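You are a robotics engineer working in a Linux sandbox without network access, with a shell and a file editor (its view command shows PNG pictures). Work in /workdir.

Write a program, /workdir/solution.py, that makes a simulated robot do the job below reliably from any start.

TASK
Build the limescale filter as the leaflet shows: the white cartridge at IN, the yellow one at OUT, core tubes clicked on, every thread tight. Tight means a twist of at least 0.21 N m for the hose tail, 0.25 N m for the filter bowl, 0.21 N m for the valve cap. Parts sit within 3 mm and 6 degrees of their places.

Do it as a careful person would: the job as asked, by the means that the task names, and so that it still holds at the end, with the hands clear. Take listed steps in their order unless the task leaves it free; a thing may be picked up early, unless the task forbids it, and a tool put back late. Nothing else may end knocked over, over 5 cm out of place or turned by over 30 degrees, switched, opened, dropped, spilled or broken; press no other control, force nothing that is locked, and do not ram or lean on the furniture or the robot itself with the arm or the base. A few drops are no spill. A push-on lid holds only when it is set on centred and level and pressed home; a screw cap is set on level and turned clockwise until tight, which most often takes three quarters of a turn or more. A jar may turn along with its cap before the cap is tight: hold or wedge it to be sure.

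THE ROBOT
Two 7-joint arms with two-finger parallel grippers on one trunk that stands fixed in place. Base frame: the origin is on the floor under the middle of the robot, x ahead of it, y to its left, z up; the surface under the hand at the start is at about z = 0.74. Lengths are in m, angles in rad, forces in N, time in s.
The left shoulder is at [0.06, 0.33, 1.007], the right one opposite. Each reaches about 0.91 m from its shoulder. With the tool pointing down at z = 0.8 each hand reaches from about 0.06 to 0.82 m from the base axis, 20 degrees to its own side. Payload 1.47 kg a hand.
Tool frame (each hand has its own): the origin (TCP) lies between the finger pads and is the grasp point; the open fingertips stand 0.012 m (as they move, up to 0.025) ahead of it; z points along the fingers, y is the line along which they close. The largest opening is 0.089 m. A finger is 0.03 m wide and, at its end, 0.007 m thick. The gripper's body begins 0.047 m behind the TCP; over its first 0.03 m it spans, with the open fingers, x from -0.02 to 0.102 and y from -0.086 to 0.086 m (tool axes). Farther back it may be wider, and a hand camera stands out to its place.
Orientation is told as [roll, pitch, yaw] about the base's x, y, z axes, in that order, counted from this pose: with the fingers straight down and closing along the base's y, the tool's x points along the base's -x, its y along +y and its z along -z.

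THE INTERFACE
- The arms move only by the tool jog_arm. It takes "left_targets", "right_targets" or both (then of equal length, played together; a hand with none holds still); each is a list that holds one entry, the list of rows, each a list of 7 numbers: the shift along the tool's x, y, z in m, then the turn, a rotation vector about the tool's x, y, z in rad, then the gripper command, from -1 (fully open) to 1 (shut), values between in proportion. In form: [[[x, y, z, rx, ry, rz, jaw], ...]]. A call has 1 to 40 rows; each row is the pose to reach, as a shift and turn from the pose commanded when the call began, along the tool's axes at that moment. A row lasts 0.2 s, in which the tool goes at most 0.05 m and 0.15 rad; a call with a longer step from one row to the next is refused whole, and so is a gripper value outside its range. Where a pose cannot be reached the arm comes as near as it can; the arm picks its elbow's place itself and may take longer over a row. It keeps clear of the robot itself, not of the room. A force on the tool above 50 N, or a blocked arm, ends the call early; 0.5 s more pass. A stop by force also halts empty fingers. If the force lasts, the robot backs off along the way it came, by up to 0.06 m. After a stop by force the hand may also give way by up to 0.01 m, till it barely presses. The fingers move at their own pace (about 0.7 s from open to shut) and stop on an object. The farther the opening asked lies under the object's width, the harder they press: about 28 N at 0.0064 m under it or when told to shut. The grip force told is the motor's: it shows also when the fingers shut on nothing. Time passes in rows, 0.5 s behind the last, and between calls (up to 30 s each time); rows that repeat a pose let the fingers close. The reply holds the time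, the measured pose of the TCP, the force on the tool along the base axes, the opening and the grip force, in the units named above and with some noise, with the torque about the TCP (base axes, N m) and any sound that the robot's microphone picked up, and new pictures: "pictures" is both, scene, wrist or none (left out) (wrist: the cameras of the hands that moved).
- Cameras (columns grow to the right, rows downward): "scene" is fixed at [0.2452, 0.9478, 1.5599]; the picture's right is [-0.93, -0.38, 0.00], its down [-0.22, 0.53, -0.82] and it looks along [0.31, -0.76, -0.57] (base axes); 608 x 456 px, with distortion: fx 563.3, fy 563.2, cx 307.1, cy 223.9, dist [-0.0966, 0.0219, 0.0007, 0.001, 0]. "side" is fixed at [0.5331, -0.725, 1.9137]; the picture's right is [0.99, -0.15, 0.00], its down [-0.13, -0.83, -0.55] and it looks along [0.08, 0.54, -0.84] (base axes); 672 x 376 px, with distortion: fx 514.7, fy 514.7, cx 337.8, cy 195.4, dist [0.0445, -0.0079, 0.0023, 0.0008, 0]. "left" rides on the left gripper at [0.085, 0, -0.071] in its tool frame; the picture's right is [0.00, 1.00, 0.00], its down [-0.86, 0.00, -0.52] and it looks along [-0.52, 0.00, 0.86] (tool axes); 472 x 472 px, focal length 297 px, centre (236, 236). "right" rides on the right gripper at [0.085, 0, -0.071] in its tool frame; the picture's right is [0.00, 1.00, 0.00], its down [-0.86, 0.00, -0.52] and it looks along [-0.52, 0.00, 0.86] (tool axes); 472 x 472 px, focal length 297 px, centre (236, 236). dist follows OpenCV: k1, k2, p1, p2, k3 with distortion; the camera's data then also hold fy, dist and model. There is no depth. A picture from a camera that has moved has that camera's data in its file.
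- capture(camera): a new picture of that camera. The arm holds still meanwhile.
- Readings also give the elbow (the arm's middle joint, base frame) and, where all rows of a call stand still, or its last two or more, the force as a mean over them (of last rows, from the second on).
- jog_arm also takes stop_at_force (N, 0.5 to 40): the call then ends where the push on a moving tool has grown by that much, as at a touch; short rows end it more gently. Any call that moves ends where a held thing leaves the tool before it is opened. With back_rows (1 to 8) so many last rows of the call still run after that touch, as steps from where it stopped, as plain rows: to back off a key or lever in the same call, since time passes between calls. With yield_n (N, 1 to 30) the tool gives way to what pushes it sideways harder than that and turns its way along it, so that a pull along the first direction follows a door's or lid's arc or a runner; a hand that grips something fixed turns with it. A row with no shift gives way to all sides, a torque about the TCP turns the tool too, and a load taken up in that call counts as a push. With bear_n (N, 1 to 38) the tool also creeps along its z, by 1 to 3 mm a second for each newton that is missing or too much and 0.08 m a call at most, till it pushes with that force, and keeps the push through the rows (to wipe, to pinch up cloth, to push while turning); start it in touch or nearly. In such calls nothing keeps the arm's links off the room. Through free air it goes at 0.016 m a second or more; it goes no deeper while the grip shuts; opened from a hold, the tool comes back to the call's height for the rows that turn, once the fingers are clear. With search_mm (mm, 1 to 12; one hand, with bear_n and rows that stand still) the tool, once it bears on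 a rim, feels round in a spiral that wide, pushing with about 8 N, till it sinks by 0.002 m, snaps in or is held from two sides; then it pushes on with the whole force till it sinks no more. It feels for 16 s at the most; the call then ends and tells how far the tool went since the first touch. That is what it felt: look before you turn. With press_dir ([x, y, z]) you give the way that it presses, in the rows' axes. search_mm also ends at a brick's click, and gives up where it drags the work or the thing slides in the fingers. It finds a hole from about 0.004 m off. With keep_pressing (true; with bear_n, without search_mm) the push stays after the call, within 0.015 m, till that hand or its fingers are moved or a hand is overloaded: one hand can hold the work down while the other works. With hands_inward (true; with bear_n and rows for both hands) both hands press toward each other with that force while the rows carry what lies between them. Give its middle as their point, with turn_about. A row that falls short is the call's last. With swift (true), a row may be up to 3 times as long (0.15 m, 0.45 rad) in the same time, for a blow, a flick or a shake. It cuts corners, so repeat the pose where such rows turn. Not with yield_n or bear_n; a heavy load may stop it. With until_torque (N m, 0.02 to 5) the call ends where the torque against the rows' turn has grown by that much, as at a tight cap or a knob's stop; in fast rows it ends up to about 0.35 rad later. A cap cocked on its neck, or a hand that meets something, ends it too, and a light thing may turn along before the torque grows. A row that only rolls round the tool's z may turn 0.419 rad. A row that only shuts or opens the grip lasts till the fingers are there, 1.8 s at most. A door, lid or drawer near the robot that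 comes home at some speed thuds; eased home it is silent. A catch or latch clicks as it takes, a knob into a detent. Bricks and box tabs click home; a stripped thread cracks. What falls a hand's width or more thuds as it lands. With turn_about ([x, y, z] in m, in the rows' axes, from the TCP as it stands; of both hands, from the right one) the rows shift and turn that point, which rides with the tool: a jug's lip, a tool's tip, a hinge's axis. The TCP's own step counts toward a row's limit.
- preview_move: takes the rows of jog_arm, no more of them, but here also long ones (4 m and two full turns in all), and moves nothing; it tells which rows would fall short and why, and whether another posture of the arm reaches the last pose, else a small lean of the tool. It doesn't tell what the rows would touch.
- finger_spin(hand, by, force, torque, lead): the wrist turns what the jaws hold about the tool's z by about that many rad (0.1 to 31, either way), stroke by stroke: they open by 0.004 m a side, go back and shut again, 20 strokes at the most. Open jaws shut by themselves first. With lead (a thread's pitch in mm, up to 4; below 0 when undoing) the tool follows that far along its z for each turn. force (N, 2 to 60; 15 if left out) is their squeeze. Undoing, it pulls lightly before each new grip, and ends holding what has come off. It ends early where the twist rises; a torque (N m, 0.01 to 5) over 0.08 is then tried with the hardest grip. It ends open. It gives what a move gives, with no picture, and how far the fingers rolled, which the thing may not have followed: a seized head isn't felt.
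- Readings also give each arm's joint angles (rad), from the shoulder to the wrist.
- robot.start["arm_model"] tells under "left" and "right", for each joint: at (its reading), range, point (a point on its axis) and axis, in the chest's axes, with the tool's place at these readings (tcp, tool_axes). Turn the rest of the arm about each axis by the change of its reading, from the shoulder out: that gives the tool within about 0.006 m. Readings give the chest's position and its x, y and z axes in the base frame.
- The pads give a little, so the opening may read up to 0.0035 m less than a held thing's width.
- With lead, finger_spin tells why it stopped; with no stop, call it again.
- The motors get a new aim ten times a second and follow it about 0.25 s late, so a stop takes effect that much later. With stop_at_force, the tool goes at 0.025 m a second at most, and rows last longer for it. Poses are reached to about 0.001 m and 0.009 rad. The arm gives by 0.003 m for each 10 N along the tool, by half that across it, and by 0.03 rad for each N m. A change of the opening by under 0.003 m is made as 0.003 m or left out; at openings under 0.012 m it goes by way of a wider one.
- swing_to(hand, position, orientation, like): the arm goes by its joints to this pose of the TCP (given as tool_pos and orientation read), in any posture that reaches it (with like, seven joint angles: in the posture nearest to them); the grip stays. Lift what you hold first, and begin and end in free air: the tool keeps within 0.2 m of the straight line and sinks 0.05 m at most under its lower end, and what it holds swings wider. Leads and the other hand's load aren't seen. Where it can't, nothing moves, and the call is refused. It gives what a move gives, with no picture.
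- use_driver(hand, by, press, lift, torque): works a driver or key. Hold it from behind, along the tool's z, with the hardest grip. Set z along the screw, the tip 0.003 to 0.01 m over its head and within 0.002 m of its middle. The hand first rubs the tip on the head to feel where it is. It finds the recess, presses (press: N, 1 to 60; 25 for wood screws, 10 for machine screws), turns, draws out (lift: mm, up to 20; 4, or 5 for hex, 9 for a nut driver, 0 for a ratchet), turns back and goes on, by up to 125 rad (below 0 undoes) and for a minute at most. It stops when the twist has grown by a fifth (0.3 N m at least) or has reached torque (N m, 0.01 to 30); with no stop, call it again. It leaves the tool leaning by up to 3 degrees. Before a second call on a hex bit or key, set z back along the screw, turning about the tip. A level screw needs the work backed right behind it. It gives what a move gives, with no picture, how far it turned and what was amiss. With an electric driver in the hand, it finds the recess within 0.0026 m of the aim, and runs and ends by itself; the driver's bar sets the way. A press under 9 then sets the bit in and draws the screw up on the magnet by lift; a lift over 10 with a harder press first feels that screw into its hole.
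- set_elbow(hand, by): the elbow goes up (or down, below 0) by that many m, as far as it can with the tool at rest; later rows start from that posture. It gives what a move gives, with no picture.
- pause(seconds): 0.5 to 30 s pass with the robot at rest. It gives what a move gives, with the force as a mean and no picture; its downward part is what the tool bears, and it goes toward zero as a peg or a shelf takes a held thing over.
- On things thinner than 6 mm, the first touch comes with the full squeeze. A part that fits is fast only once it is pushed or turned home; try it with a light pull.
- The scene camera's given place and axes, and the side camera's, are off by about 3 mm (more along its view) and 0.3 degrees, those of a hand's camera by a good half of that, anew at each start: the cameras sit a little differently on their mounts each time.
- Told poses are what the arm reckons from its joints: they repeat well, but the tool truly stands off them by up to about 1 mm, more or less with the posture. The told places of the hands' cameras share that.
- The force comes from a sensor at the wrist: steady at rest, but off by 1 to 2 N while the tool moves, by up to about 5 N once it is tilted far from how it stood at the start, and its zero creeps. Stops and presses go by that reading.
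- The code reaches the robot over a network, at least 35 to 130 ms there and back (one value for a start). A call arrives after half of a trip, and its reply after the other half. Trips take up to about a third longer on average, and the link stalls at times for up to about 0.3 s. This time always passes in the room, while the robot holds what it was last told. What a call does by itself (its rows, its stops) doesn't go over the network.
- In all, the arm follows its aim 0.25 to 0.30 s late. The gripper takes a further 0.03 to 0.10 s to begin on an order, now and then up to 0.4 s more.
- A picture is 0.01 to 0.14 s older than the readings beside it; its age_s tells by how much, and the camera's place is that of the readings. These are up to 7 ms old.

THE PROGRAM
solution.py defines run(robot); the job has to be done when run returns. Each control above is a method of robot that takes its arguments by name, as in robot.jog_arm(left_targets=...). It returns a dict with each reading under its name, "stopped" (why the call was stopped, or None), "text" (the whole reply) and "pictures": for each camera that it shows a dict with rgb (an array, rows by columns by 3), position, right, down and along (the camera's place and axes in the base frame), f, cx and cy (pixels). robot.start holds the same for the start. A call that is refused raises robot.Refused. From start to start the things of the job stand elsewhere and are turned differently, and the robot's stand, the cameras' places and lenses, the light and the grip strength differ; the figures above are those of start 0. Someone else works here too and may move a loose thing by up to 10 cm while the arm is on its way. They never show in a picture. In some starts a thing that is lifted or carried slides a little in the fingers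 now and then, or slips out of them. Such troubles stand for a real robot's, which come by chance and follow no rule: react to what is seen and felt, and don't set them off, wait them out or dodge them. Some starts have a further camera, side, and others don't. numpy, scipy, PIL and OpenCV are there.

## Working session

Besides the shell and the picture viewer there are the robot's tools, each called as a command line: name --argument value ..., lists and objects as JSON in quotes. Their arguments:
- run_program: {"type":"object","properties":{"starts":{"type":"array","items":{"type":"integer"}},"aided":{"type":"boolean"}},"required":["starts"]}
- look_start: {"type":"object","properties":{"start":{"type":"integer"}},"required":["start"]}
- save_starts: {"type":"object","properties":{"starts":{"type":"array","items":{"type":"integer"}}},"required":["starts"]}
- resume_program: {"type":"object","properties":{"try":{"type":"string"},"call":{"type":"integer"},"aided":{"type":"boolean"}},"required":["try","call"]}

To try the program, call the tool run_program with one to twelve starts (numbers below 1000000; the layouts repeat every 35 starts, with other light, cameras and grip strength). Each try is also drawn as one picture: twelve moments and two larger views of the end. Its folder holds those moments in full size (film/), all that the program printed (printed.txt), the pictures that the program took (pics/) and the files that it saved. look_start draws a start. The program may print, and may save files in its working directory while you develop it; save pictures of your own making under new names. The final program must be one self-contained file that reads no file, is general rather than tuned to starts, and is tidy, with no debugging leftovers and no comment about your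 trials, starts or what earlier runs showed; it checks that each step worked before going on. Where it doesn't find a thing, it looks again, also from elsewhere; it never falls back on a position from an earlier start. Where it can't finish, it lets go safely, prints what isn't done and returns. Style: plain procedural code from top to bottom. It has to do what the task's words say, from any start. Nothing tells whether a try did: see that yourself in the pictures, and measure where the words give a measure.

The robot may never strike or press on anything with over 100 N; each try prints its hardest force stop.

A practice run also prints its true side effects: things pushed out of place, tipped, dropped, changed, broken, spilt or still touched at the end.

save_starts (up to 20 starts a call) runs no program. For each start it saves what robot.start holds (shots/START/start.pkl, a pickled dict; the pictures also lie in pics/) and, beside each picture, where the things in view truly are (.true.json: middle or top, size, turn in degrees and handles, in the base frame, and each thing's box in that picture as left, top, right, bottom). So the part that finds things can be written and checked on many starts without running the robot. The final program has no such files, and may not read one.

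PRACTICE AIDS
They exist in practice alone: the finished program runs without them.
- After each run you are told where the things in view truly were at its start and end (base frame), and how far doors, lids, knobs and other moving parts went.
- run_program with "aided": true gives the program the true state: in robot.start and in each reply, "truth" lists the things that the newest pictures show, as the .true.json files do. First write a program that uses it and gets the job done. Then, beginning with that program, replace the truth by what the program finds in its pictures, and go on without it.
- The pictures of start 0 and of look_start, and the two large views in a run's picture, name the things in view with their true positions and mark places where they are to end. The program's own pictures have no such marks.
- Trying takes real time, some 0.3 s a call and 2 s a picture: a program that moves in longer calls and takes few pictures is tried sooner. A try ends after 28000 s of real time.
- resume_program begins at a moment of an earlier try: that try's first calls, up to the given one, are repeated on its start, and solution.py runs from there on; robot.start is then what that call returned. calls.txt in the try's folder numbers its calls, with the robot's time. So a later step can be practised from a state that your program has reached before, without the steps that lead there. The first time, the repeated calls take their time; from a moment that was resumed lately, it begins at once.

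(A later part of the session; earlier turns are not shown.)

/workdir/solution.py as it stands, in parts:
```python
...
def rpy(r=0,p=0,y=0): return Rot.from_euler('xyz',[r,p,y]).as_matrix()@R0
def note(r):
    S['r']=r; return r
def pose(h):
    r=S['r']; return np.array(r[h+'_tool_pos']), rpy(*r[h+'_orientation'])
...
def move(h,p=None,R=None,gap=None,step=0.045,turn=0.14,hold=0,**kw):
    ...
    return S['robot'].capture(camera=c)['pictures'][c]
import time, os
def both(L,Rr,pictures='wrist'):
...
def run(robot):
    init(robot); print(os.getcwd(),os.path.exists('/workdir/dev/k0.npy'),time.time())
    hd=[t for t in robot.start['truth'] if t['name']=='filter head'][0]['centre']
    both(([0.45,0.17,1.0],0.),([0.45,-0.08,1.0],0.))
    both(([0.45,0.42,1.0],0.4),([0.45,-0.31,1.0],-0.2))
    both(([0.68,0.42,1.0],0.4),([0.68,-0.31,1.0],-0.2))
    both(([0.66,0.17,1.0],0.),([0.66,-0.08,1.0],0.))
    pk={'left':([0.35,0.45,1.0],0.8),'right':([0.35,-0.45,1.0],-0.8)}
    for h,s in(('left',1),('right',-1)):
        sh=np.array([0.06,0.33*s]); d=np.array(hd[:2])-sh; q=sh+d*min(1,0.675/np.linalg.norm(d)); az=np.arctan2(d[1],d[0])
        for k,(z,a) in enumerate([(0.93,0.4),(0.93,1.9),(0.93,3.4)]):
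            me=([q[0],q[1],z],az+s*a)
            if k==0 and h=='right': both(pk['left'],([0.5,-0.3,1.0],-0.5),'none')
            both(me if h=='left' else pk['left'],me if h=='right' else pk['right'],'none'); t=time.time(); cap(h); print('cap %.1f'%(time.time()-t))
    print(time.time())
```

View /workdir/pics/m.png

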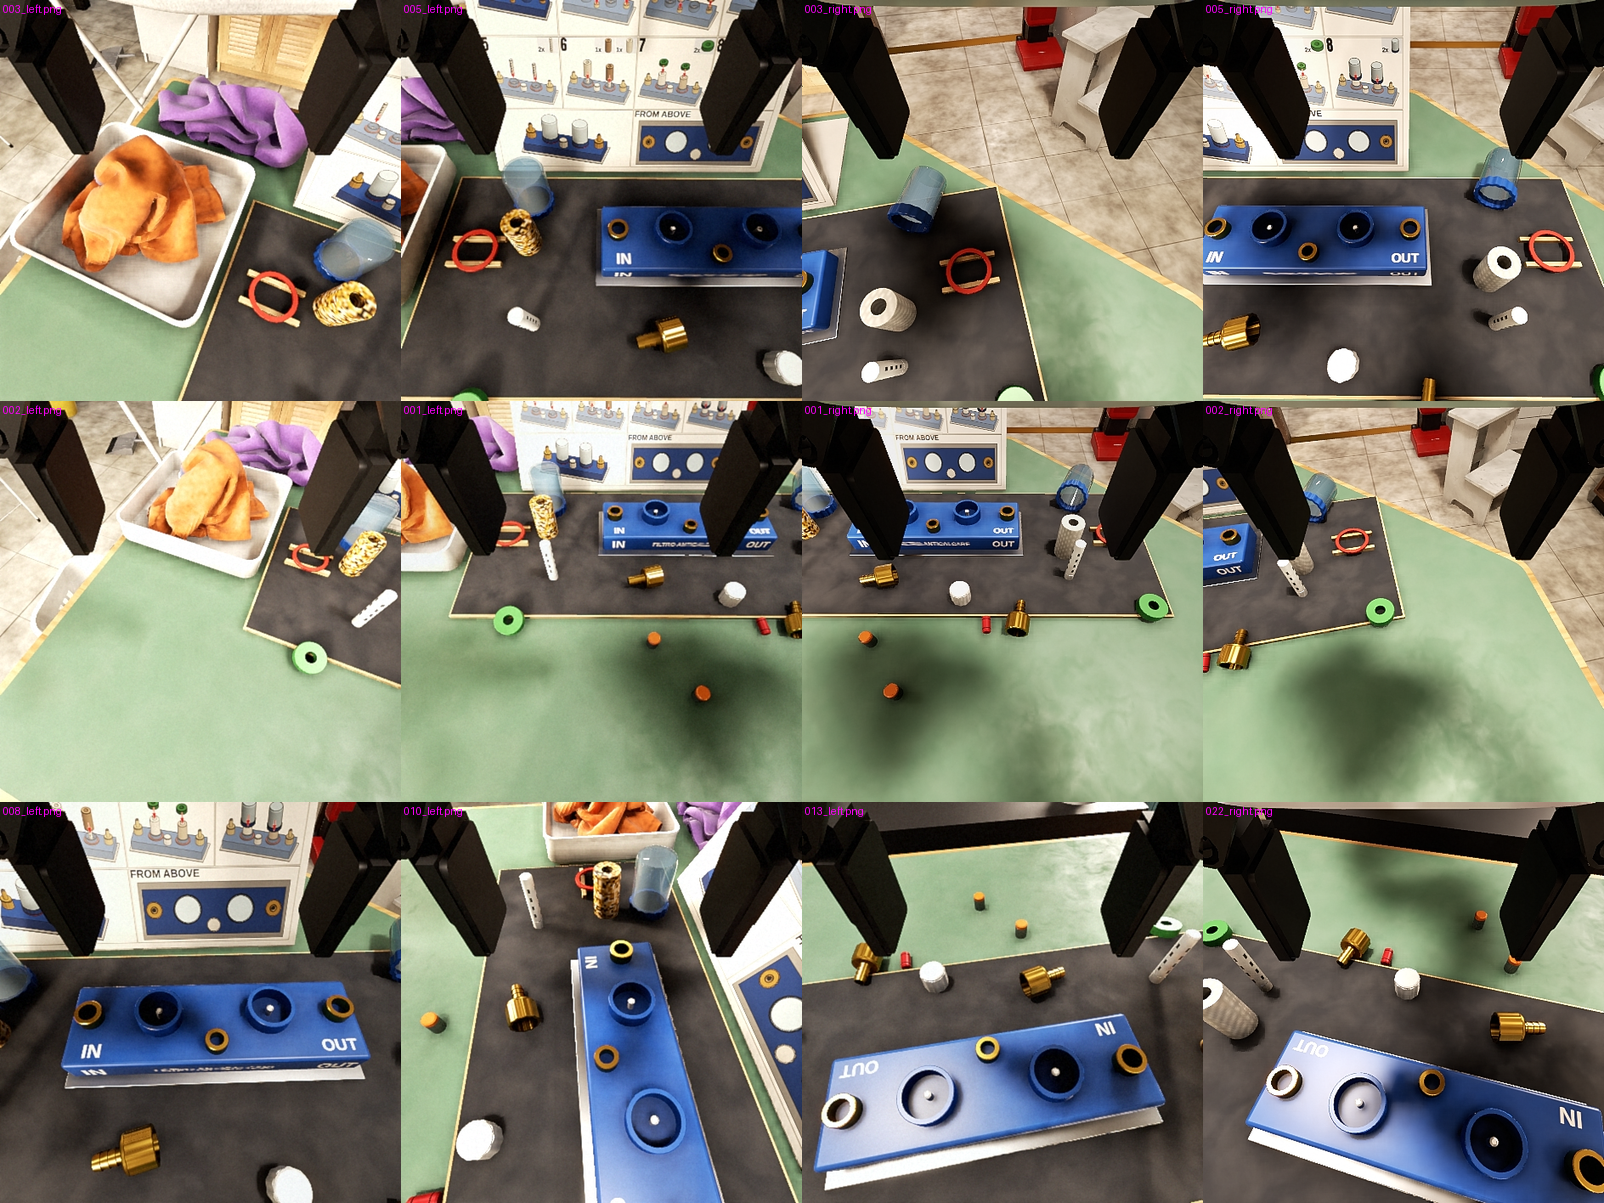

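```bash
cd /workdir; python3 - <<'E'
s=open('solution.py').read()
s=s.replace("import time, os","import time, os, builtins\ndef print(*a): builtins.print(*a,file=open('log.txt','a'))")
s=s.replace("    print(time.time())\n","""    h='right'; p=np.array([0.6,-0.1,0.93]); R=rpy(0,0,-0.7)
    move(h,p,R)
    def err(tag):
        q,Q=pose(h); print(tag,((q-p)*1000).round(1),(Rot.from_matrix(Q@R.T).as_rotvec()*1000).round(0))
    err('arrive')
    for i in range(3): note(robot.pause(seconds=0.5)); err('pause')
    for i in range(3): note(robot.jog_arm(right_targets=[[[0,0,0,0,0,0,-1]]])); err('zero')
    for i in range(5): move(h,p,R); err('corr')
    for i in range(4):
        p=p+[0.0005,0,0]; note(robot.jog_arm(right_targets=[[[*map(float,R.T@[0.0005,0,0]),0,0,0,-1]]])); err('rel')
    for i in range(3):
        p=p+[0,0,-0.01]; note(robot.jog_arm(right_targets=[[[0,0,0.005,0,0,0,-1],[0,0,0.01,0,0,0,-1]]])); err('down')
    for i in range(2):
        p=p+[0,0,-0.01]; note(robot.jog_arm(right_targets=[[[0,0,0.01,0,0,0,-1]]],stop_at_force=5)); err('downf')
    print(robot.preview_move(right_targets=[[[0,0,0.01,0,0,0,-1]]]))
    print(robot.preview_move(right_targets=[[[0,0,0.01,0,0,0,-1],[-0.3,0,0.01,0,0,0,-1],[0,0,0,0,0,-1.5,-1]]]))
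    print(time.time())
""")
open('solution.py','w').write(s)
E
```

```text
(no output)
```

run_program --starts '[37,40,41,43,47,50,51,58,60,63,66,67]' --aided true

```text
start 37: the program crashed; ended at 26 s after 16 calls; force stops 0; side effects: none; picture: runs/006_start37/film.png
truly, at the start (base frame, m): filter head middle [0.651, -0.018, 0.772], turned -90.0 degrees; mesh strainer middle [0.519, 0.079, 0.758], turned 77.0 degrees; bowl gasket middle [0.64, 0.282, 0.757], turned -90.0 degrees; string cartridge middle [0.633, -0.25, 0.779], turned 141.0 degrees; centring ring middle [0.558, 0.254, 0.753], turned 170.0 degrees; mesh strainer middle [0.407, 0.017, 0.751], turned 126.0 degrees; bowl gasket middle [0.64, -0.318, 0.757], turned -90.0 degrees; crystal cartridge middle [0.63, 0.192, 0.779], turned -90.0 degrees; centring ring middle [0.502, -0.306, 0.753], turned 153.0 degrees; bypass valve middle [0.427, -0.024, 0.752], turned -127.0 degrees; hose tail middle [0.54, 0.122, 0.771], turned -90.0 degrees; core tube middle [0.555, 0.197, 0.784], turned -90.0 degrees; filter bowl middle [0.715, 0.217, 0.786], turned -90.0 degrees; hose tail middle [0.491, -0.24, 0.763], turned -145.0 degrees; core tube middle [0.555, -0.233, 0.784], turned -90.0 degrees; filter bowl middle [0.778, -0.284, 0.771], turned 45.0 degrees
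truly, at the end (base frame, m): filter head middle [0.651, -0.018, 0.772], turned -90.0 degrees; mesh strainer middle [0.519, 0.079, 0.758], turned 77.0 degrees; bowl gasket middle [0.64, 0.282, 0.757], turned -90.0 degrees; string cartridge middle [0.633, -0.25, 0.779], turned 141.0 degrees; centring ring middle [0.558, 0.254, 0.753], turned 170.0 degrees; mesh strainer middle [0.407, 0.017, 0.751], turned 126.0 degrees; bowl gasket middle [0.64, -0.318, 0.757], turned -90.0 degrees; crystal cartridge middle [0.63, 0.192, 0.779], turned -90.0 degrees; centring ring middle [0.502, -0.306, 0.753], turned 153.0 degrees; bypass valve middle [0.427, -0.024, 0.752], turned -127.0 degrees; hose tail middle [0.54, 0.122, 0.771], turned -90.0 degrees; core tube middle [0.555, 0.197, 0.784], turned -90.0 degrees; filter bowl middle [0.715, 0.217, 0.786], turned -90.0 degrees; hose tail middle [0.491, -0.24, 0.763], turned -145.0 degrees; core tube middle [0.555, -0.233, 0.784], turned -90.0 degrees; filter bowl middle [0.778, -0.284, 0.771], turned 45.0 degrees
Traceback (most recent call last):
  File "solution.py", line 65, in run
    both(me if h=='left' else pk['left'],me if h=='right' else pk['right'],'none'); t=time.time(); cap(h); print('cap %.1f'%(time.time()-t))
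    ~~~~^^^^^^^^^^^^^^^^^^^^^^^^^^^^^^^^^^^^^^^^^^^^^^^^^^^^^^^^^^^^^^^^^^^^^^^^^^
  File "solution.py", line 50, in both
    r=note(S['robot'].jog_arm(**out,pictures=pictures)); print('real %.1f'%(time.time()-t),'clock',r['clock'],r['stopped'],r['left_tool_pos'],r['left_joint angles'][6],r['right_tool_pos'],r['right_joint angles'][6])
           ~~~~~~~~~~~~~~~~~~^^^^^^^^^^^^^^^^^^^^^^^^^
Refused: row 1 steps farther than a row can; nothing moved

start 40: the program ran to its end; ended at 52 s after 40 calls; force stops 0; side effects: none; picture: runs/006_start40/film.png
truly, at the start (base frame, m): filter head middle [0.663, 0.071, 0.772], turned -95.0 degrees; mesh strainer middle [0.492, 0.017, 0.758], turned 114.0 degrees; bowl gasket middle [0.64, 0.382, 0.757], turned -90.0 degrees; string cartridge middle [0.63, -0.128, 0.779], turned -90.0 degrees; centring ring middle [0.525, 0.361, 0.753], turned -55.0 degrees; mesh strainer middle [0.496, 0.055, 0.758], turned -113.0 degrees; bowl gasket middle [0.64, -0.218, 0.757], turned -90.0 degrees; crystal cartridge middle [0.636, 0.308, 0.779], turned 151.0 degrees; centring ring middle [0.558, -0.259, 0.753], turned 31.0 degrees; bypass valve middle [0.541, 0.035, 0.759], turned -15.0 degrees; hose tail middle [0.434, 0.217, 0.756], turned 36.0 degrees; core tube middle [0.555, 0.297, 0.784], turned -90.0 degrees; filter bowl middle [0.717, 0.278, 0.774], turned -170.0 degrees; hose tail middle [0.425, -0.07, 0.755], turned 53.0 degrees; core tube middle [0.555, -0.133, 0.784], turned -90.0 degrees; filter bowl middle [0.725, -0.174, 0.774], turned -104.0 degrees
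truly, at the end (base frame, m): filter head middle [0.663, 0.071, 0.772], turned -95.0 degrees; mesh strainer middle [0.492, 0.017, 0.758], turned 114.0 degrees; bowl gasket middle [0.64, 0.382, 0.757], turned -90.0 degrees; string cartridge middle [0.63, -0.128, 0.779], turned -90.0 degrees; centring ring middle [0.525, 0.361, 0.753], turned -55.0 degrees; mesh strainer middle [0.496, 0.055, 0.758], turned -113.0 degrees; bowl gasket middle [0.64, -0.218, 0.757], turned -90.0 degrees; crystal cartridge middle [0.636, 0.308, 0.779], turned 151.0 degrees; centring ring middle [0.558, -0.259, 0.753], turned 31.0 degrees; bypass valve middle [0.541, 0.035, 0.759], turned -15.0 degrees; hose tail middle [0.434, 0.217, 0.756], turned 36.0 degrees; core tube middle [0.555, 0.297, 0.784], turned -90.0 degrees; filter bowl middle [0.717, 0.278, 0.774], turned -170.0 degrees; hose tail middle [0.425, -0.07, 0.755], turned 53.0 degrees; core tube middle [0.555, -0.133, 0.784], turned -90.0 degrees; filter bowl middle [0.725, -0.174, 0.774], turned -104.0 degrees

start 41: the program ran to its end; ended at 54 s after 40 calls; force stops 0; side effects: none; picture: runs/006_start41/film.png
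truly, at the start (base frame, m): filter head middle [0.651, 0.132, 0.772], turned -90.0 degrees; mesh strainer middle [0.416, 0.052, 0.751], turned -44.0 degrees; bowl gasket middle [0.64, 0.432, 0.757], turned -90.0 degrees; string cartridge middle [0.63, -0.078, 0.779], turned -90.0 degrees; centring ring middle [0.483, 0.406, 0.753], turned 0.0 degrees; mesh strainer middle [0.517, 0.023, 0.758], turned 92.0 degrees; bowl gasket middle [0.64, -0.168, 0.757], turned -90.0 degrees; crystal cartridge middle [0.645, 0.327, 0.779], turned -137.0 degrees; centring ring middle [0.506, -0.217, 0.753], turned 92.0 degrees; bypass valve middle [0.494, 0.121, 0.759], turned -109.0 degrees; hose tail middle [0.45, 0.123, 0.756], turned 79.0 degrees; core tube middle [0.555, 0.347, 0.784], turned -90.0 degrees; filter bowl middle [0.715, 0.367, 0.786], turned -90.0 degrees; hose tail middle [0.514, -0.094, 0.763], turned -57.0 degrees; core tube middle [0.555, -0.083, 0.784], turned -90.0 degrees; filter bowl middle [0.719, -0.118, 0.774], turned -169.0 degrees
truly, at the end (base frame, m): filter head middle [0.651, 0.132, 0.772], turned -90.0 degrees; mesh strainer middle [0.416, 0.052, 0.751], turned -44.0 degrees; bowl gasket middle [0.64, 0.432, 0.757], turned -90.0 degrees; string cartridge middle [0.63, -0.078, 0.779], turned -90.0 degrees; centring ring middle [0.483, 0.406, 0.753], turned 0.0 degrees; mesh strainer middle [0.517, 0.023, 0.758], turned 92.0 degrees; bowl gasket middle [0.64, -0.168, 0.757], turned -90.0 degrees; crystal cartridge middle [0.645, 0.327, 0.779], turned -137.0 degrees; centring ring middle [0.506, -0.217, 0.753], turned 92.0 degrees; bypass valve middle [0.494, 0.121, 0.759], turned -109.0 degrees; hose tail middle [0.45, 0.123, 0.756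], turned 79.0 degrees; core tube middle [0.555, 0.347, 0.784], turned -90.0 degrees; filter bowl middle [0.715, 0.367, 0.786], turned -90.0 degrees; hose tail middle [0.514, -0.094, 0.763], turned -57.0 degrees; core tube middle [0.555, -0.083, 0.784], turned -90.0 degrees; filter bowl middle [0.719, -0.118, 0.774], turned -169.0 degrees

start 43: the program ran to its end; ended at 54 s after 40 calls; force stops 0; side effects: none; picture: runs/006_start43/film.png
truly, at the start (base frame, m): filter head middle [0.701, 0.082, 0.772], turned -90.0 degrees; mesh strainer middle [0.541, 0.104, 0.758], turned -29.0 degrees; bowl gasket middle [0.69, 0.382, 0.757], turned -90.0 degrees; string cartridge middle [0.693, -0.144, 0.779], turned -18.0 degrees; centring ring middle [0.49, 0.358, 0.746], turned -111.0 degrees; mesh strainer middle [0.541, 0.171, 0.758], turned -80.0 degrees; bowl gasket middle [0.69, -0.218, 0.757], turned -90.0 degrees; crystal cartridge middle [0.694, 0.288, 0.779], turned 147.0 degrees; centring ring middle [0.545, -0.226, 0.753], turned 135.0 degrees; bypass valve middle [0.489, 0.202, 0.752], turned 176.0 degrees; hose tail middle [0.59, 0.222, 0.771], turned -90.0 degrees; core tube middle [0.605, 0.297, 0.784], turned -90.0 degrees; filter bowl middle [0.775, 0.299, 0.774], turned 133.0 degrees; hose tail middle [0.562, -0.047, 0.763], turned -39.0 degrees; core tube middle [0.605, -0.133, 0.784], turned -90.0 degrees; filter bowl middle [0.798, -0.151, 0.774], turned 73.0 degrees
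truly, at the end (base frame, m): filter head middle [0.701, 0.082, 0.772], turned -90.0 degrees; mesh strainer middle [0.541, 0.104, 0.758], turned -29.0 degrees; bowl gasket middle [0.69, 0.382, 0.757], turned -90.0 degrees; string cartridge middle [0.693, -0.144, 0.779], turned -18.0 degrees; centring ring middle [0.49, 0.358, 0.746], turned -111.0 degrees; mesh strainer middle [0.541, 0.171, 0.758], turned -80.0 degrees; bowl gasket middle [0.69, -0.218, 0.757], turned -90.0 degrees; crystal cartridge middle [0.694, 0.288, 0.779], turned 147.0 degrees; centring ring middle [0.545, -0.226, 0.753], turned 135.0 degrees; bypass valve middle [0.489, 0.202, 0.752], turned 176.0 degrees; hose tail middle [0.59, 0.222, 0.771], turned -90.0 degrees; core tube middle [0.605, 0.297, 0.784], turned -90.0 degrees; filter bowl middle [0.775, 0.299, 0.774], turned 133.0 degrees; hose tail middle [0.562, -0.047, 0.763], turned -39.0 degrees; core tube middle [0.605, -0.133, 0.784], turned -90.0 degrees; filter bowl middle [0.798, -0.151, 0.774], turned 73.0 degrees

start 47: the program ran to its end; ended at 53 s after 40 calls; force stops 0; side effects: none; picture: runs/006_start47/film.png
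truly, at the start (base frame, m): filter head middle [0.701, 0.032, 0.772], turned -90.0 degrees; mesh strainer middle [0.519, 0.076, 0.748], turned -89.0 degrees; bowl gasket middle [0.69, 0.332, 0.757], turned -90.0 degrees; string cartridge middle [0.68, -0.178, 0.779], turned -90.0 degrees; centring ring middle [0.613, 0.303, 0.753], turned -156.0 degrees; mesh strainer middle [0.599, 0.003, 0.758], turned -15.0 degrees; bowl gasket middle [0.69, -0.268, 0.757], turned -90.0 degrees; crystal cartridge middle [0.683, 0.216, 0.779], turned -4.0 degrees; centring ring middle [0.533, -0.319, 0.753], turned 41.0 degrees; bypass valve middle [0.551, 0.007, 0.759], turned -86.0 degrees; hose tail middle [0.445, 0.024, 0.756], turned 20.0 degrees; core tube middle [0.605, 0.247, 0.784], turned -90.0 degrees; filter bowl middle [0.765, 0.267, 0.786], turned -90.0 degrees; hose tail middle [0.554, -0.104, 0.762], turned 36.0 degrees; core tube middle [0.605, -0.183, 0.784], turned -90.0 degrees; filter bowl middle [0.797, -0.237, 0.774], turned 130.0 degrees
truly, at the end (base frame, m): filter head middle [0.701, 0.032, 0.772], turned -90.0 degrees; mesh strainer middle [0.519, 0.076, 0.748], turned -89.0 degrees; bowl gasket middle [0.69, 0.332, 0.757], turned -90.0 degrees; string cartridge middle [0.68, -0.178, 0.779], turned -90.0 degrees; centring ring middle [0.613, 0.303, 0.753], turned -156.0 degrees; mesh strainer middle [0.599, 0.003, 0.758], turned -15.0 degrees; bowl gasket middle [0.69, -0.268, 0.757], turned -90.0 degrees; crystal cartridge middle [0.683, 0.216, 0.779], turned -4.0 degrees; centring ring middle [0.533, -0.319, 0.753], turned 41.0 degrees; bypass valve middle [0.551, 0.007, 0.759], turned -86.0 degrees; hose tail middle [0.445, 0.024, 0.756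], turned 20.0 degrees; core tube middle [0.605, 0.247, 0.784], turned -90.0 degrees; filter bowl middle [0.765, 0.267, 0.786], turned -90.0 degrees; hose tail middle [0.554, -0.104, 0.762], turned 36.0 degrees; core tube middle [0.605, -0.183, 0.784], turned -90.0 degrees; filter bowl middle [0.797, -0.237, 0.774], turned 130.0 degrees

start 50: the program ran to its end; ended at 51 s after 40 calls; force stops 0; side effects: none; picture: runs/006_start50/film.png
truly, at the start (base frame, m): filter head middle [0.701, 0.082, 0.772], turned -90.0 degrees; mesh strainer middle [0.591, 0.108, 0.758], turned 97.0 degrees; bowl gasket middle [0.69, 0.382, 0.757], turned -90.0 degrees; string cartridge middle [0.781, -0.17, 0.779], turned 180.0 degrees; centring ring middle [0.578, 0.375, 0.753], turned -2.0 degrees; mesh strainer middle [0.545, 0.171, 0.758], turned -92.0 degrees; bowl gasket middle [0.69, -0.218, 0.757], turned -90.0 degrees; crystal cartridge middle [0.68, 0.292, 0.779], turned -90.0 degrees; centring ring middle [0.617, -0.29, 0.75], turned 39.0 degrees; bypass valve middle [0.461, 0.08, 0.752], turned -8.0 degrees; hose tail middle [0.543, 0.095, 0.763], turned -135.0 degrees; core tube middle [0.605, 0.297, 0.784], turned -90.0 degrees; filter bowl middle [0.765, 0.317, 0.786], turned -90.0 degrees; hose tail middle [0.764, -0.26, 0.763], turned -1.0 degrees; core tube middle [0.605, -0.133, 0.784], turned -90.0 degrees; filter bowl middle [0.544, -0.128, 0.774], turned -87.0 degrees
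truly, at the end (base frame, m): filter head middle [0.701, 0.082, 0.772], turned -90.0 degrees; mesh strainer middle [0.591, 0.108, 0.758], turned 97.0 degrees; bowl gasket middle [0.69, 0.382, 0.757], turned -90.0 degrees; string cartridge middle [0.781, -0.17, 0.779], turned 180.0 degrees; centring ring middle [0.578, 0.375, 0.753], turned -2.0 degrees; mesh strainer middle [0.545, 0.171, 0.758], turned -92.0 degrees; bowl gasket middle [0.69, -0.218, 0.757], turned -90.0 degrees; crystal cartridge middle [0.68, 0.292, 0.779], turned -90.0 degrees; centring ring middle [0.617, -0.29, 0.75], turned 39.0 degrees; bypass valve middle [0.461, 0.08, 0.752], turned -8.0 degrees; hose tail middle [0.543, 0.095, 0.763], turned -135.0 degrees; core tube middle [0.605, 0.297, 0.784], turned -90.0 degrees; filter bowl middle [0.765, 0.317, 0.786], turned -90.0 degrees; hose tail middle [0.764, -0.26, 0.763], turned -1.0 degrees; core tube middle [0.605, -0.133, 0.784], turned -90.0 degrees; filter bowl middle [0.544, -0.128, 0.774], turned -87.0 degrees

start 51: the program ran to its end; ended at 58 s after 40 calls; force stops 0; side effects: none; picture: runs/006_start51/film.png
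truly, at the start (base frame, m): filter head middle [0.651, -0.018, 0.772], turned -90.0 degrees; mesh strainer middle [0.425, 0.04, 0.751], turned -65.0 degrees; bowl gasket middle [0.64, 0.282, 0.757], turned -90.0 degrees; string cartridge middle [0.702, -0.249, 0.779], turned 66.0 degrees; centring ring middle [0.502, 0.26, 0.753], turned 53.0 degrees; mesh strainer middle [0.466, 0.014, 0.748], turned 91.0 degrees; bowl gasket middle [0.64, -0.318, 0.757], turned -90.0 degrees; crystal cartridge middle [0.63, 0.192, 0.779], turned -90.0 degrees; centring ring middle [0.424, -0.31, 0.746], turned -23.0 degrees; bypass valve middle [0.442, -0.101, 0.752], turned -175.0 degrees; hose tail middle [0.429, 0.121, 0.756], turned 1.0 degrees; core tube middle [0.555, 0.197, 0.784], turned -90.0 degrees; filter bowl middle [0.715, 0.217, 0.786], turned -90.0 degrees; hose tail middle [0.497, -0.2, 0.762], turned -89.0 degrees; core tube middle [0.555, -0.233, 0.784], turned -90.0 degrees; filter bowl middle [0.763, -0.332, 0.772], turned 79.0 degrees
truly, at the end (base frame, m): filter head middle [0.651, -0.018, 0.772], turned -90.0 degrees; mesh strainer middle [0.425, 0.04, 0.751], turned -65.0 degrees; bowl gasket middle [0.64, 0.282, 0.757], turned -90.0 degrees; string cartridge middle [0.702, -0.249, 0.779], turned 66.0 degrees; centring ring middle [0.502, 0.26, 0.753], turned 53.0 degrees; mesh strainer middle [0.466, 0.014, 0.748], turned 91.0 degrees; bowl gasket middle [0.64, -0.318, 0.757], turned -90.0 degrees; crystal cartridge middle [0.63, 0.192, 0.779], turned -90.0 degrees; centring ring middle [0.424, -0.31, 0.746], turned -23.0 degrees; bypass valve middle [0.442, -0.101, 0.752], turned -175.0 degrees; hose tail middle [0.429, 0.121, 0.756], turned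 1.0 degrees; core tube middle [0.555, 0.197, 0.784], turned -90.0 degrees; filter bowl middle [0.715, 0.217, 0.786], turned -90.0 degrees; hose tail middle [0.497, -0.2, 0.762], turned -89.0 degrees; core tube middle [0.555, -0.233, 0.784], turned -90.0 degrees; filter bowl middle [0.763, -0.332, 0.772], turned 79.0 degrees

start 58: the program ran to its end; ended at 56 s after 40 calls; force stops 0; side effects: none; picture: runs/006_start58/film.png
truly, at the start (base frame, m): filter head middle [0.701, 0.132, 0.772], turned -90.0 degrees; mesh strainer middle [0.544, 0.132, 0.758], turned -134.0 degrees; bowl gasket middle [0.69, 0.432, 0.757], turned -90.0 degrees; string cartridge middle [0.755, -0.174, 0.779], turned 113.0 degrees; centring ring middle [0.529, 0.432, 0.751], turned 96.0 degrees; mesh strainer middle [0.461, 0.047, 0.751], turned -34.0 degrees; bowl gasket middle [0.69, -0.168, 0.757], turned -90.0 degrees; crystal cartridge middle [0.68, 0.342, 0.779], turned -90.0 degrees; centring ring middle [0.429, -0.154, 0.746], turned 3.0 degrees; bypass valve middle [0.557, 0.172, 0.759], turned 138.0 degrees; hose tail middle [0.463, 0.171, 0.755], turned -121.0 degrees; core tube middle [0.605, 0.347, 0.784], turned -90.0 degrees; filter bowl middle [0.749, 0.35, 0.774], turned -10.0 degrees; hose tail middle [0.65, -0.096, 0.763], turned 87.0 degrees; core tube middle [0.605, -0.083, 0.784], turned -90.0 degrees; filter bowl middle [0.827, -0.087, 0.772], turned 11.0 degrees
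truly, at the end (base frame, m): filter head middle [0.701, 0.132, 0.772], turned -90.0 degrees; mesh strainer middle [0.544, 0.132, 0.758], turned -134.0 degrees; bowl gasket middle [0.69, 0.432, 0.757], turned -90.0 degrees; string cartridge middle [0.755, -0.174, 0.779], turned 113.0 degrees; centring ring middle [0.529, 0.432, 0.751], turned 96.0 degrees; mesh strainer middle [0.461, 0.047, 0.751], turned -34.0 degrees; bowl gasket middle [0.69, -0.168, 0.757], turned -90.0 degrees; crystal cartridge middle [0.68, 0.342, 0.779], turned -90.0 degrees; centring ring middle [0.429, -0.154, 0.746], turned 3.0 degrees; bypass valve middle [0.557, 0.172, 0.759], turned 138.0 degrees; hose tail middle [0.463, 0.171, 0.755], turned -121.0 degrees; core tube middle [0.605, 0.347, 0.784], turned -90.0 degrees; filter bowl middle [0.749, 0.35, 0.774], turned -10.0 degrees; hose tail middle [0.65, -0.096, 0.763], turned 87.0 degrees; core tube middle [0.605, -0.083, 0.784], turned -90.0 degrees; filter bowl middle [0.827, -0.087, 0.772], turned 11.0 degrees

start 60: the program ran to its end; ended at 53 s after 40 calls; force stops 0; side effects: none; picture: runs/006_start60/film.png
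truly, at the start (base frame, m): filter head middle [0.727, 0.183, 0.772], turned -78.0 degrees; mesh strainer middle [0.497, 0.173, 0.751], turned -84.0 degrees; bowl gasket middle [0.69, 0.482, 0.757], turned -90.0 degrees; string cartridge middle [0.68, -0.028, 0.779], turned -90.0 degrees; centring ring middle [0.606, 0.507, 0.753], turned -31.0 degrees; mesh strainer middle [0.546, 0.14, 0.758], turned 117.0 degrees; bowl gasket middle [0.69, -0.118, 0.757], turned -90.0 degrees; crystal cartridge middle [0.653, 0.395, 0.779], turned 103.0 degrees; centring ring middle [0.471, -0.127, 0.746], turned 2.0 degrees; bypass valve middle [0.5, 0.206, 0.752], turned -146.0 degrees; hose tail middle [0.589, 0.154, 0.763], turned -87.0 degrees; core tube middle [0.605, 0.397, 0.784], turned -90.0 degrees; filter bowl middle [0.774, 0.405, 0.774], turned -105.0 degrees; hose tail middle [0.528, -0.038, 0.756], turned -31.0 degrees; core tube middle [0.605, -0.033, 0.784], turned -90.0 degrees; filter bowl middle [0.771, -0.093, 0.774], turned -135.0 degrees
truly, at the end (base frame, m): filter head middle [0.727, 0.183, 0.772], turned -78.0 degrees; mesh strainer middle [0.497, 0.173, 0.751], turned -84.0 degrees; bowl gasket middle [0.69, 0.482, 0.757], turned -90.0 degrees; string cartridge middle [0.68, -0.028, 0.779], turned -90.0 degrees; centring ring middle [0.606, 0.507, 0.753], turned -31.0 degrees; mesh strainer middle [0.546, 0.14, 0.758], turned 117.0 degrees; bowl gasket middle [0.69, -0.118, 0.757], turned -90.0 degrees; crystal cartridge middle [0.653, 0.395, 0.779], turned 103.0 degrees; centring ring middle [0.471, -0.127, 0.746], turned 2.0 degrees; bypass valve middle [0.5, 0.206, 0.752], turned -146.0 degrees; hose tail middle [0.589, 0.154, 0.763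], turned -87.0 degrees; core tube middle [0.605, 0.397, 0.784], turned -90.0 degrees; filter bowl middle [0.774, 0.405, 0.774], turned -105.0 degrees; hose tail middle [0.528, -0.038, 0.756], turned -31.0 degrees; core tube middle [0.605, -0.033, 0.784], turned -90.0 degrees; filter bowl middle [0.771, -0.093, 0.774], turned -135.0 degrees

start 63: the program ran to its end; ended at 56 s after 40 calls; force stops 0; side effects: none; picture: runs/006_start63/film.png
truly, at the start (base frame, m): filter head middle [0.651, 0.082, 0.772], turned -90.0 degrees; mesh strainer middle [0.419, 0.046, 0.751], turned 95.0 degrees; bowl gasket middle [0.64, 0.382, 0.757], turned -90.0 degrees; string cartridge middle [0.646, -0.151, 0.779], turned -67.0 degrees; centring ring middle [0.549, 0.364, 0.753], turned 21.0 degrees; mesh strainer middle [0.511, 0.04, 0.758], turned 159.0 degrees; bowl gasket middle [0.64, -0.218, 0.757], turned -90.0 degrees; crystal cartridge middle [0.648, 0.293, 0.779], turned -75.0 degrees; centring ring middle [0.483, -0.21, 0.753], turned 152.0 degrees; bypass valve middle [0.47, 0.224, 0.746], turned -87.0 degrees; hose tail middle [0.413, 0.171, 0.756], turned -111.0 degrees; core tube middle [0.555, 0.297, 0.784], turned -90.0 degrees; filter bowl middle [0.729, 0.314, 0.774], turned -90.0 degrees; hose tail middle [0.497, -0.05, 0.763], turned 157.0 degrees; core tube middle [0.555, -0.133, 0.784], turned -90.0 degrees; filter bowl middle [0.775, -0.173, 0.772], turned 34.0 degrees
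truly, at the end (base frame, m): filter head middle [0.651, 0.082, 0.772], turned -90.0 degrees; mesh strainer middle [0.419, 0.046, 0.751], turned 95.0 degrees; bowl gasket middle [0.64, 0.382, 0.757], turned -90.0 degrees; string cartridge middle [0.646, -0.151, 0.779], turned -67.0 degrees; centring ring middle [0.549, 0.364, 0.753], turned 21.0 degrees; mesh strainer middle [0.511, 0.04, 0.758], turned 159.0 degrees; bowl gasket middle [0.64, -0.218, 0.757], turned -90.0 degrees; crystal cartridge middle [0.648, 0.293, 0.779], turned -75.0 degrees; centring ring middle [0.483, -0.21, 0.753], turned 152.0 degrees; bypass valve middle [0.47, 0.224, 0.746], turned -87.0 degrees; hose tail middle [0.413, 0.171, 0.756], turned -111.0 degrees; core tube middle [0.555, 0.297, 0.784], turned -90.0 degrees; filter bowl middle [0.729, 0.314, 0.774], turned -90.0 degrees; hose tail middle [0.497, -0.05, 0.763], turned 157.0 degrees; core tube middle [0.555, -0.133, 0.784], turned -90.0 degrees; filter bowl middle [0.775, -0.173, 0.772], turned 34.0 degrees

start 66: the program ran to its end; ended at 54 s after 40 calls; force stops 0; side effects: none; picture: runs/006_start66/film.png
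truly, at the start (base frame, m): filter head middle [0.701, 0.032, 0.772], turned -90.0 degrees; mesh strainer middle [0.582, 0.003, 0.758], turned 38.0 degrees; bowl gasket middle [0.69, 0.332, 0.757], turned -90.0 degrees; string cartridge middle [0.72, -0.172, 0.779], turned 4.0 degrees; centring ring middle [0.614, 0.353, 0.753], turned -112.0 degrees; mesh strainer middle [0.546, -0.058, 0.758], turned 30.0 degrees; bowl gasket middle [0.69, -0.268, 0.757], turned -90.0 degrees; crystal cartridge middle [0.681, 0.226, 0.779], turned -6.0 degrees; centring ring middle [0.532, -0.279, 0.752], turned 72.0 degrees; bypass valve middle [0.548, 0.094, 0.759], turned 100.0 degrees; hose tail middle [0.466, 0.125, 0.755], turned 46.0 degrees; core tube middle [0.605, 0.247, 0.784], turned -90.0 degrees; filter bowl middle [0.76, 0.251, 0.774], turned 171.0 degrees; hose tail middle [0.796, -0.198, 0.763], turned -168.0 degrees; core tube middle [0.605, -0.183, 0.784], turned -90.0 degrees; filter bowl middle [0.774, -0.284, 0.774], turned -173.0 degrees
truly, at the end (base frame, m): filter head middle [0.701, 0.032, 0.772], turned -90.0 degrees; mesh strainer middle [0.582, 0.003, 0.758], turned 38.0 degrees; bowl gasket middle [0.69, 0.332, 0.757], turned -90.0 degrees; string cartridge middle [0.72, -0.172, 0.779], turned 4.0 degrees; centring ring middle [0.614, 0.353, 0.753], turned -112.0 degrees; mesh strainer middle [0.546, -0.058, 0.758], turned 30.0 degrees; bowl gasket middle [0.69, -0.268, 0.757], turned -90.0 degrees; crystal cartridge middle [0.681, 0.226, 0.779], turned -6.0 degrees; centring ring middle [0.532, -0.279, 0.752], turned 72.0 degrees; bypass valve middle [0.548, 0.094, 0.759], turned 100.0 degrees; hose tail middle [0.466, 0.125, 0.755],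 turned 46.0 degrees; core tube middle [0.605, 0.247, 0.784], turned -90.0 degrees; filter bowl middle [0.76, 0.251, 0.774], turned 171.0 degrees; hose tail middle [0.796, -0.198, 0.763], turned -168.0 degrees; core tube middle [0.605, -0.183, 0.784], turned -90.0 degrees; filter bowl middle [0.774, -0.284, 0.774], turned -173.0 degrees

start 67: the program ran to its end; ended at 57 s after 40 calls; force stops 0; side effects: none; picture: runs/006_start67/film.png
truly, at the start (base frame, m): filter head middle [0.663, 0.001, 0.772], turned 92.0 degrees; mesh strainer middle [0.424, 0.062, 0.751], turned 110.0 degrees; bowl gasket middle [0.64, 0.282, 0.757], turned -90.0 degrees; string cartridge middle [0.61, -0.243, 0.779], turned -91.0 degrees; centring ring middle [0.476, 0.28, 0.751], turned -131.0 degrees; mesh strainer middle [0.477, 0.106, 0.751], turned -36.0 degrees; bowl gasket middle [0.64, -0.318, 0.757], turned -90.0 degrees; crystal cartridge middle [0.6, 0.21, 0.779], turned -101.0 degrees; centring ring middle [0.403, -0.397, 0.746], turned -160.0 degrees; bypass valve middle [0.409, -0.116, 0.752], turned 169.0 degrees; hose tail middle [0.546, 0.051, 0.763], turned 53.0 degrees; core tube middle [0.555, 0.197, 0.784], turned -90.0 degrees; filter bowl middle [0.715, 0.217, 0.786], turned -90.0 degrees; hose tail middle [0.526, -0.159, 0.763], turned 21.0 degrees; core tube middle [0.555, -0.233, 0.784], turned -90.0 degrees; filter bowl middle [0.503, -0.231, 0.772], turned -81.0 degrees
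truly, at the end (base frame, m): filter head middle [0.663, 0.001, 0.772], turned 92.0 degrees; mesh strainer middle [0.424, 0.062, 0.751], turned 110.0 degrees; bowl gasket middle [0.64, 0.282, 0.757], turned -90.0 degrees; string cartridge middle [0.61, -0.243, 0.779], turned -91.0 degrees; centring ring middle [0.476, 0.28, 0.751], turned -131.0 degrees; mesh strainer middle [0.477, 0.106, 0.751], turned -36.0 degrees; bowl gasket middle [0.64, -0.318, 0.757], turned -90.0 degrees; crystal cartridge middle [0.6, 0.21, 0.779], turned -101.0 degrees; centring ring middle [0.403, -0.397, 0.746], turned -160.0 degrees; bypass valve middle [0.409, -0.116, 0.752], turned 169.0 degrees; hose tail middle [0.546, 0.051, 0.763], turned 53.0 degrees; core tube middle [0.555, 0.197, 0.784], turned -90.0 degrees; filter bowl middle [0.715, 0.217, 0.786], turned -90.0 degrees; hose tail middle [0.526, -0.159, 0.763], turned 21.0 degrees; core tube middle [0.555, -0.233, 0.784], turned -90.0 degrees; filter bowl middle [0.503, -0.231, 0.772], turned -81.0 degrees
```

```bash
cd /workdir/runs; for d in 006*; do echo $d $(head -1 $d/log.txt | cut -d' ' -f3) $(tail -1 $d/log.txt); done; tail -24 006_start37/log.txt | cut -c1-1200; tail -24 006_start58/log.txt | head -21
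```

```text
006_start37 1798191122.3377118 cap 1.0
006_start40 1798191069.583803 1798191151.3394744
006_start41 1798191069.4038856 1798191147.8817093
006_start43 1798191069.1626124 1798191148.6474378
006_start47 1798191178.578538 1798191250.2132182
006_start50 1798191067.7415178 1798191140.632674
006_start51 1798191170.167961 1798191248.0762007
006_start58 1798191114.2491543 1798191196.0938754
006_start60 1798191177.2382047 1798191252.2343147
006_start63 1798191173.694216 1798191249.842017
006_start66 1798191121.8376427 1798191200.8999228
006_start67 1798191126.1724567 1798191208.2807055
/workdir/runs/006_start37 True 1798191122.3377118
real 4.4 clock 2.4 None [0.4497, 0.1704, 1.0] -2.784 [0.45, -0.0791, 1.0] 3.042
real 4.0 clock 4.5 None [0.4507, 0.4201, 0.9995] -2.934 [0.4491, -0.3111, 1.0] 2.763
real 4.3 clock 6.7 None [0.6792, 0.4186, 0.9997] -2.913 [0.681, -0.3091, 0.9989] 2.969
real 4.7 clock 8.8 None [0.6602, 0.1709, 1.0006] -2.862 [0.6606, -0.0989, 0.9997] 3.06
real 3.5 clock 11.9 None [0.6406, -0.0136, 0.9298] -2.695 [0.3483, -0.4498, 0.9984] 2.52
cap 1.9
real 3.4 clock 15.0 None [0.6417, -0.0118, 0.9303] -1.278 [0.3511, -0.4503, 0.9994] 2.517
cap 1.6
real 3.8 clock 18.2 None [0.6419, -0.0121, 0.9303] 0.148 [0.3497, -0.4497, 1.0006] 2.524
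cap 1.7
real 3.3 clock 22.1 None [0.3497, 0.4505, 0.9986] -2.271 [0.5004, -0.2997, 1.0] 2.798
real 2.8 clock 24.4 None [0.3504, 0.4492, 1.001] -2.278 [0.6423, -0.0303, 0.9352] 3.065
cap 1.6
real 1.4 clock 25.3 None [0.3501, 0.4495, 1.001] -2.276 [0.6426, -0.031, 0.9349] 3.061
cap 1.0
arrive [-0.6  0.4 -0.3] [ 0. -6.  2.]
pause [-0.5  0.4 -0.1] [ 0. -6. -3.]
pause [-0.5  0.4  0. ] [ 0. -6. -3.]
pause [-0.5  0.4  0. ] [ 0. -6. -3.]
zero [-0.5  0.4 -0.1] [ 0. -6. -3.]
zero [-0.5  0.4 -0.1] [ 0. -6. -3.]
zero [-0.5  0.4 -0.1] [ 0. -6. -3.]
corr [-0.2  0.5  0.3] [ 0.  4. -3.]
corr [ 0.1 -0.8  0.3] [ 0.  4. -3.]
corr [-0.3  0.4 -0.9] [ 0. -4.  5.]
corr [ 0.8 -0.4  0.5] [-5.  0.  2.]
corr [-0.8 -0.3 -0.6] [-5.  0.  2.]
rel [-1.1 -0.2 -0.4] [-3. -1.  2.]
rel [-0.5 -0.2 -0.3] [-3. -1.  2.]
rel [-1.1 -0.2 -0.4] [-3. -1.  2.]
rel [-0.5 -0.4  0. ] [-3. -1.  2.]
down [-1.   0.  -0.1] [-5.  0.  2.]
down [-1.   0.1  0.1] [-5.  0.  2.]
down [-0.9  0.2 -0.2] [-5.  0.  2.]
downf [-0.6  0.4  0.3] [-5.  0.  2.]
downf [-1.1  0.3 -0.2] [-5.  0.  2.]
```

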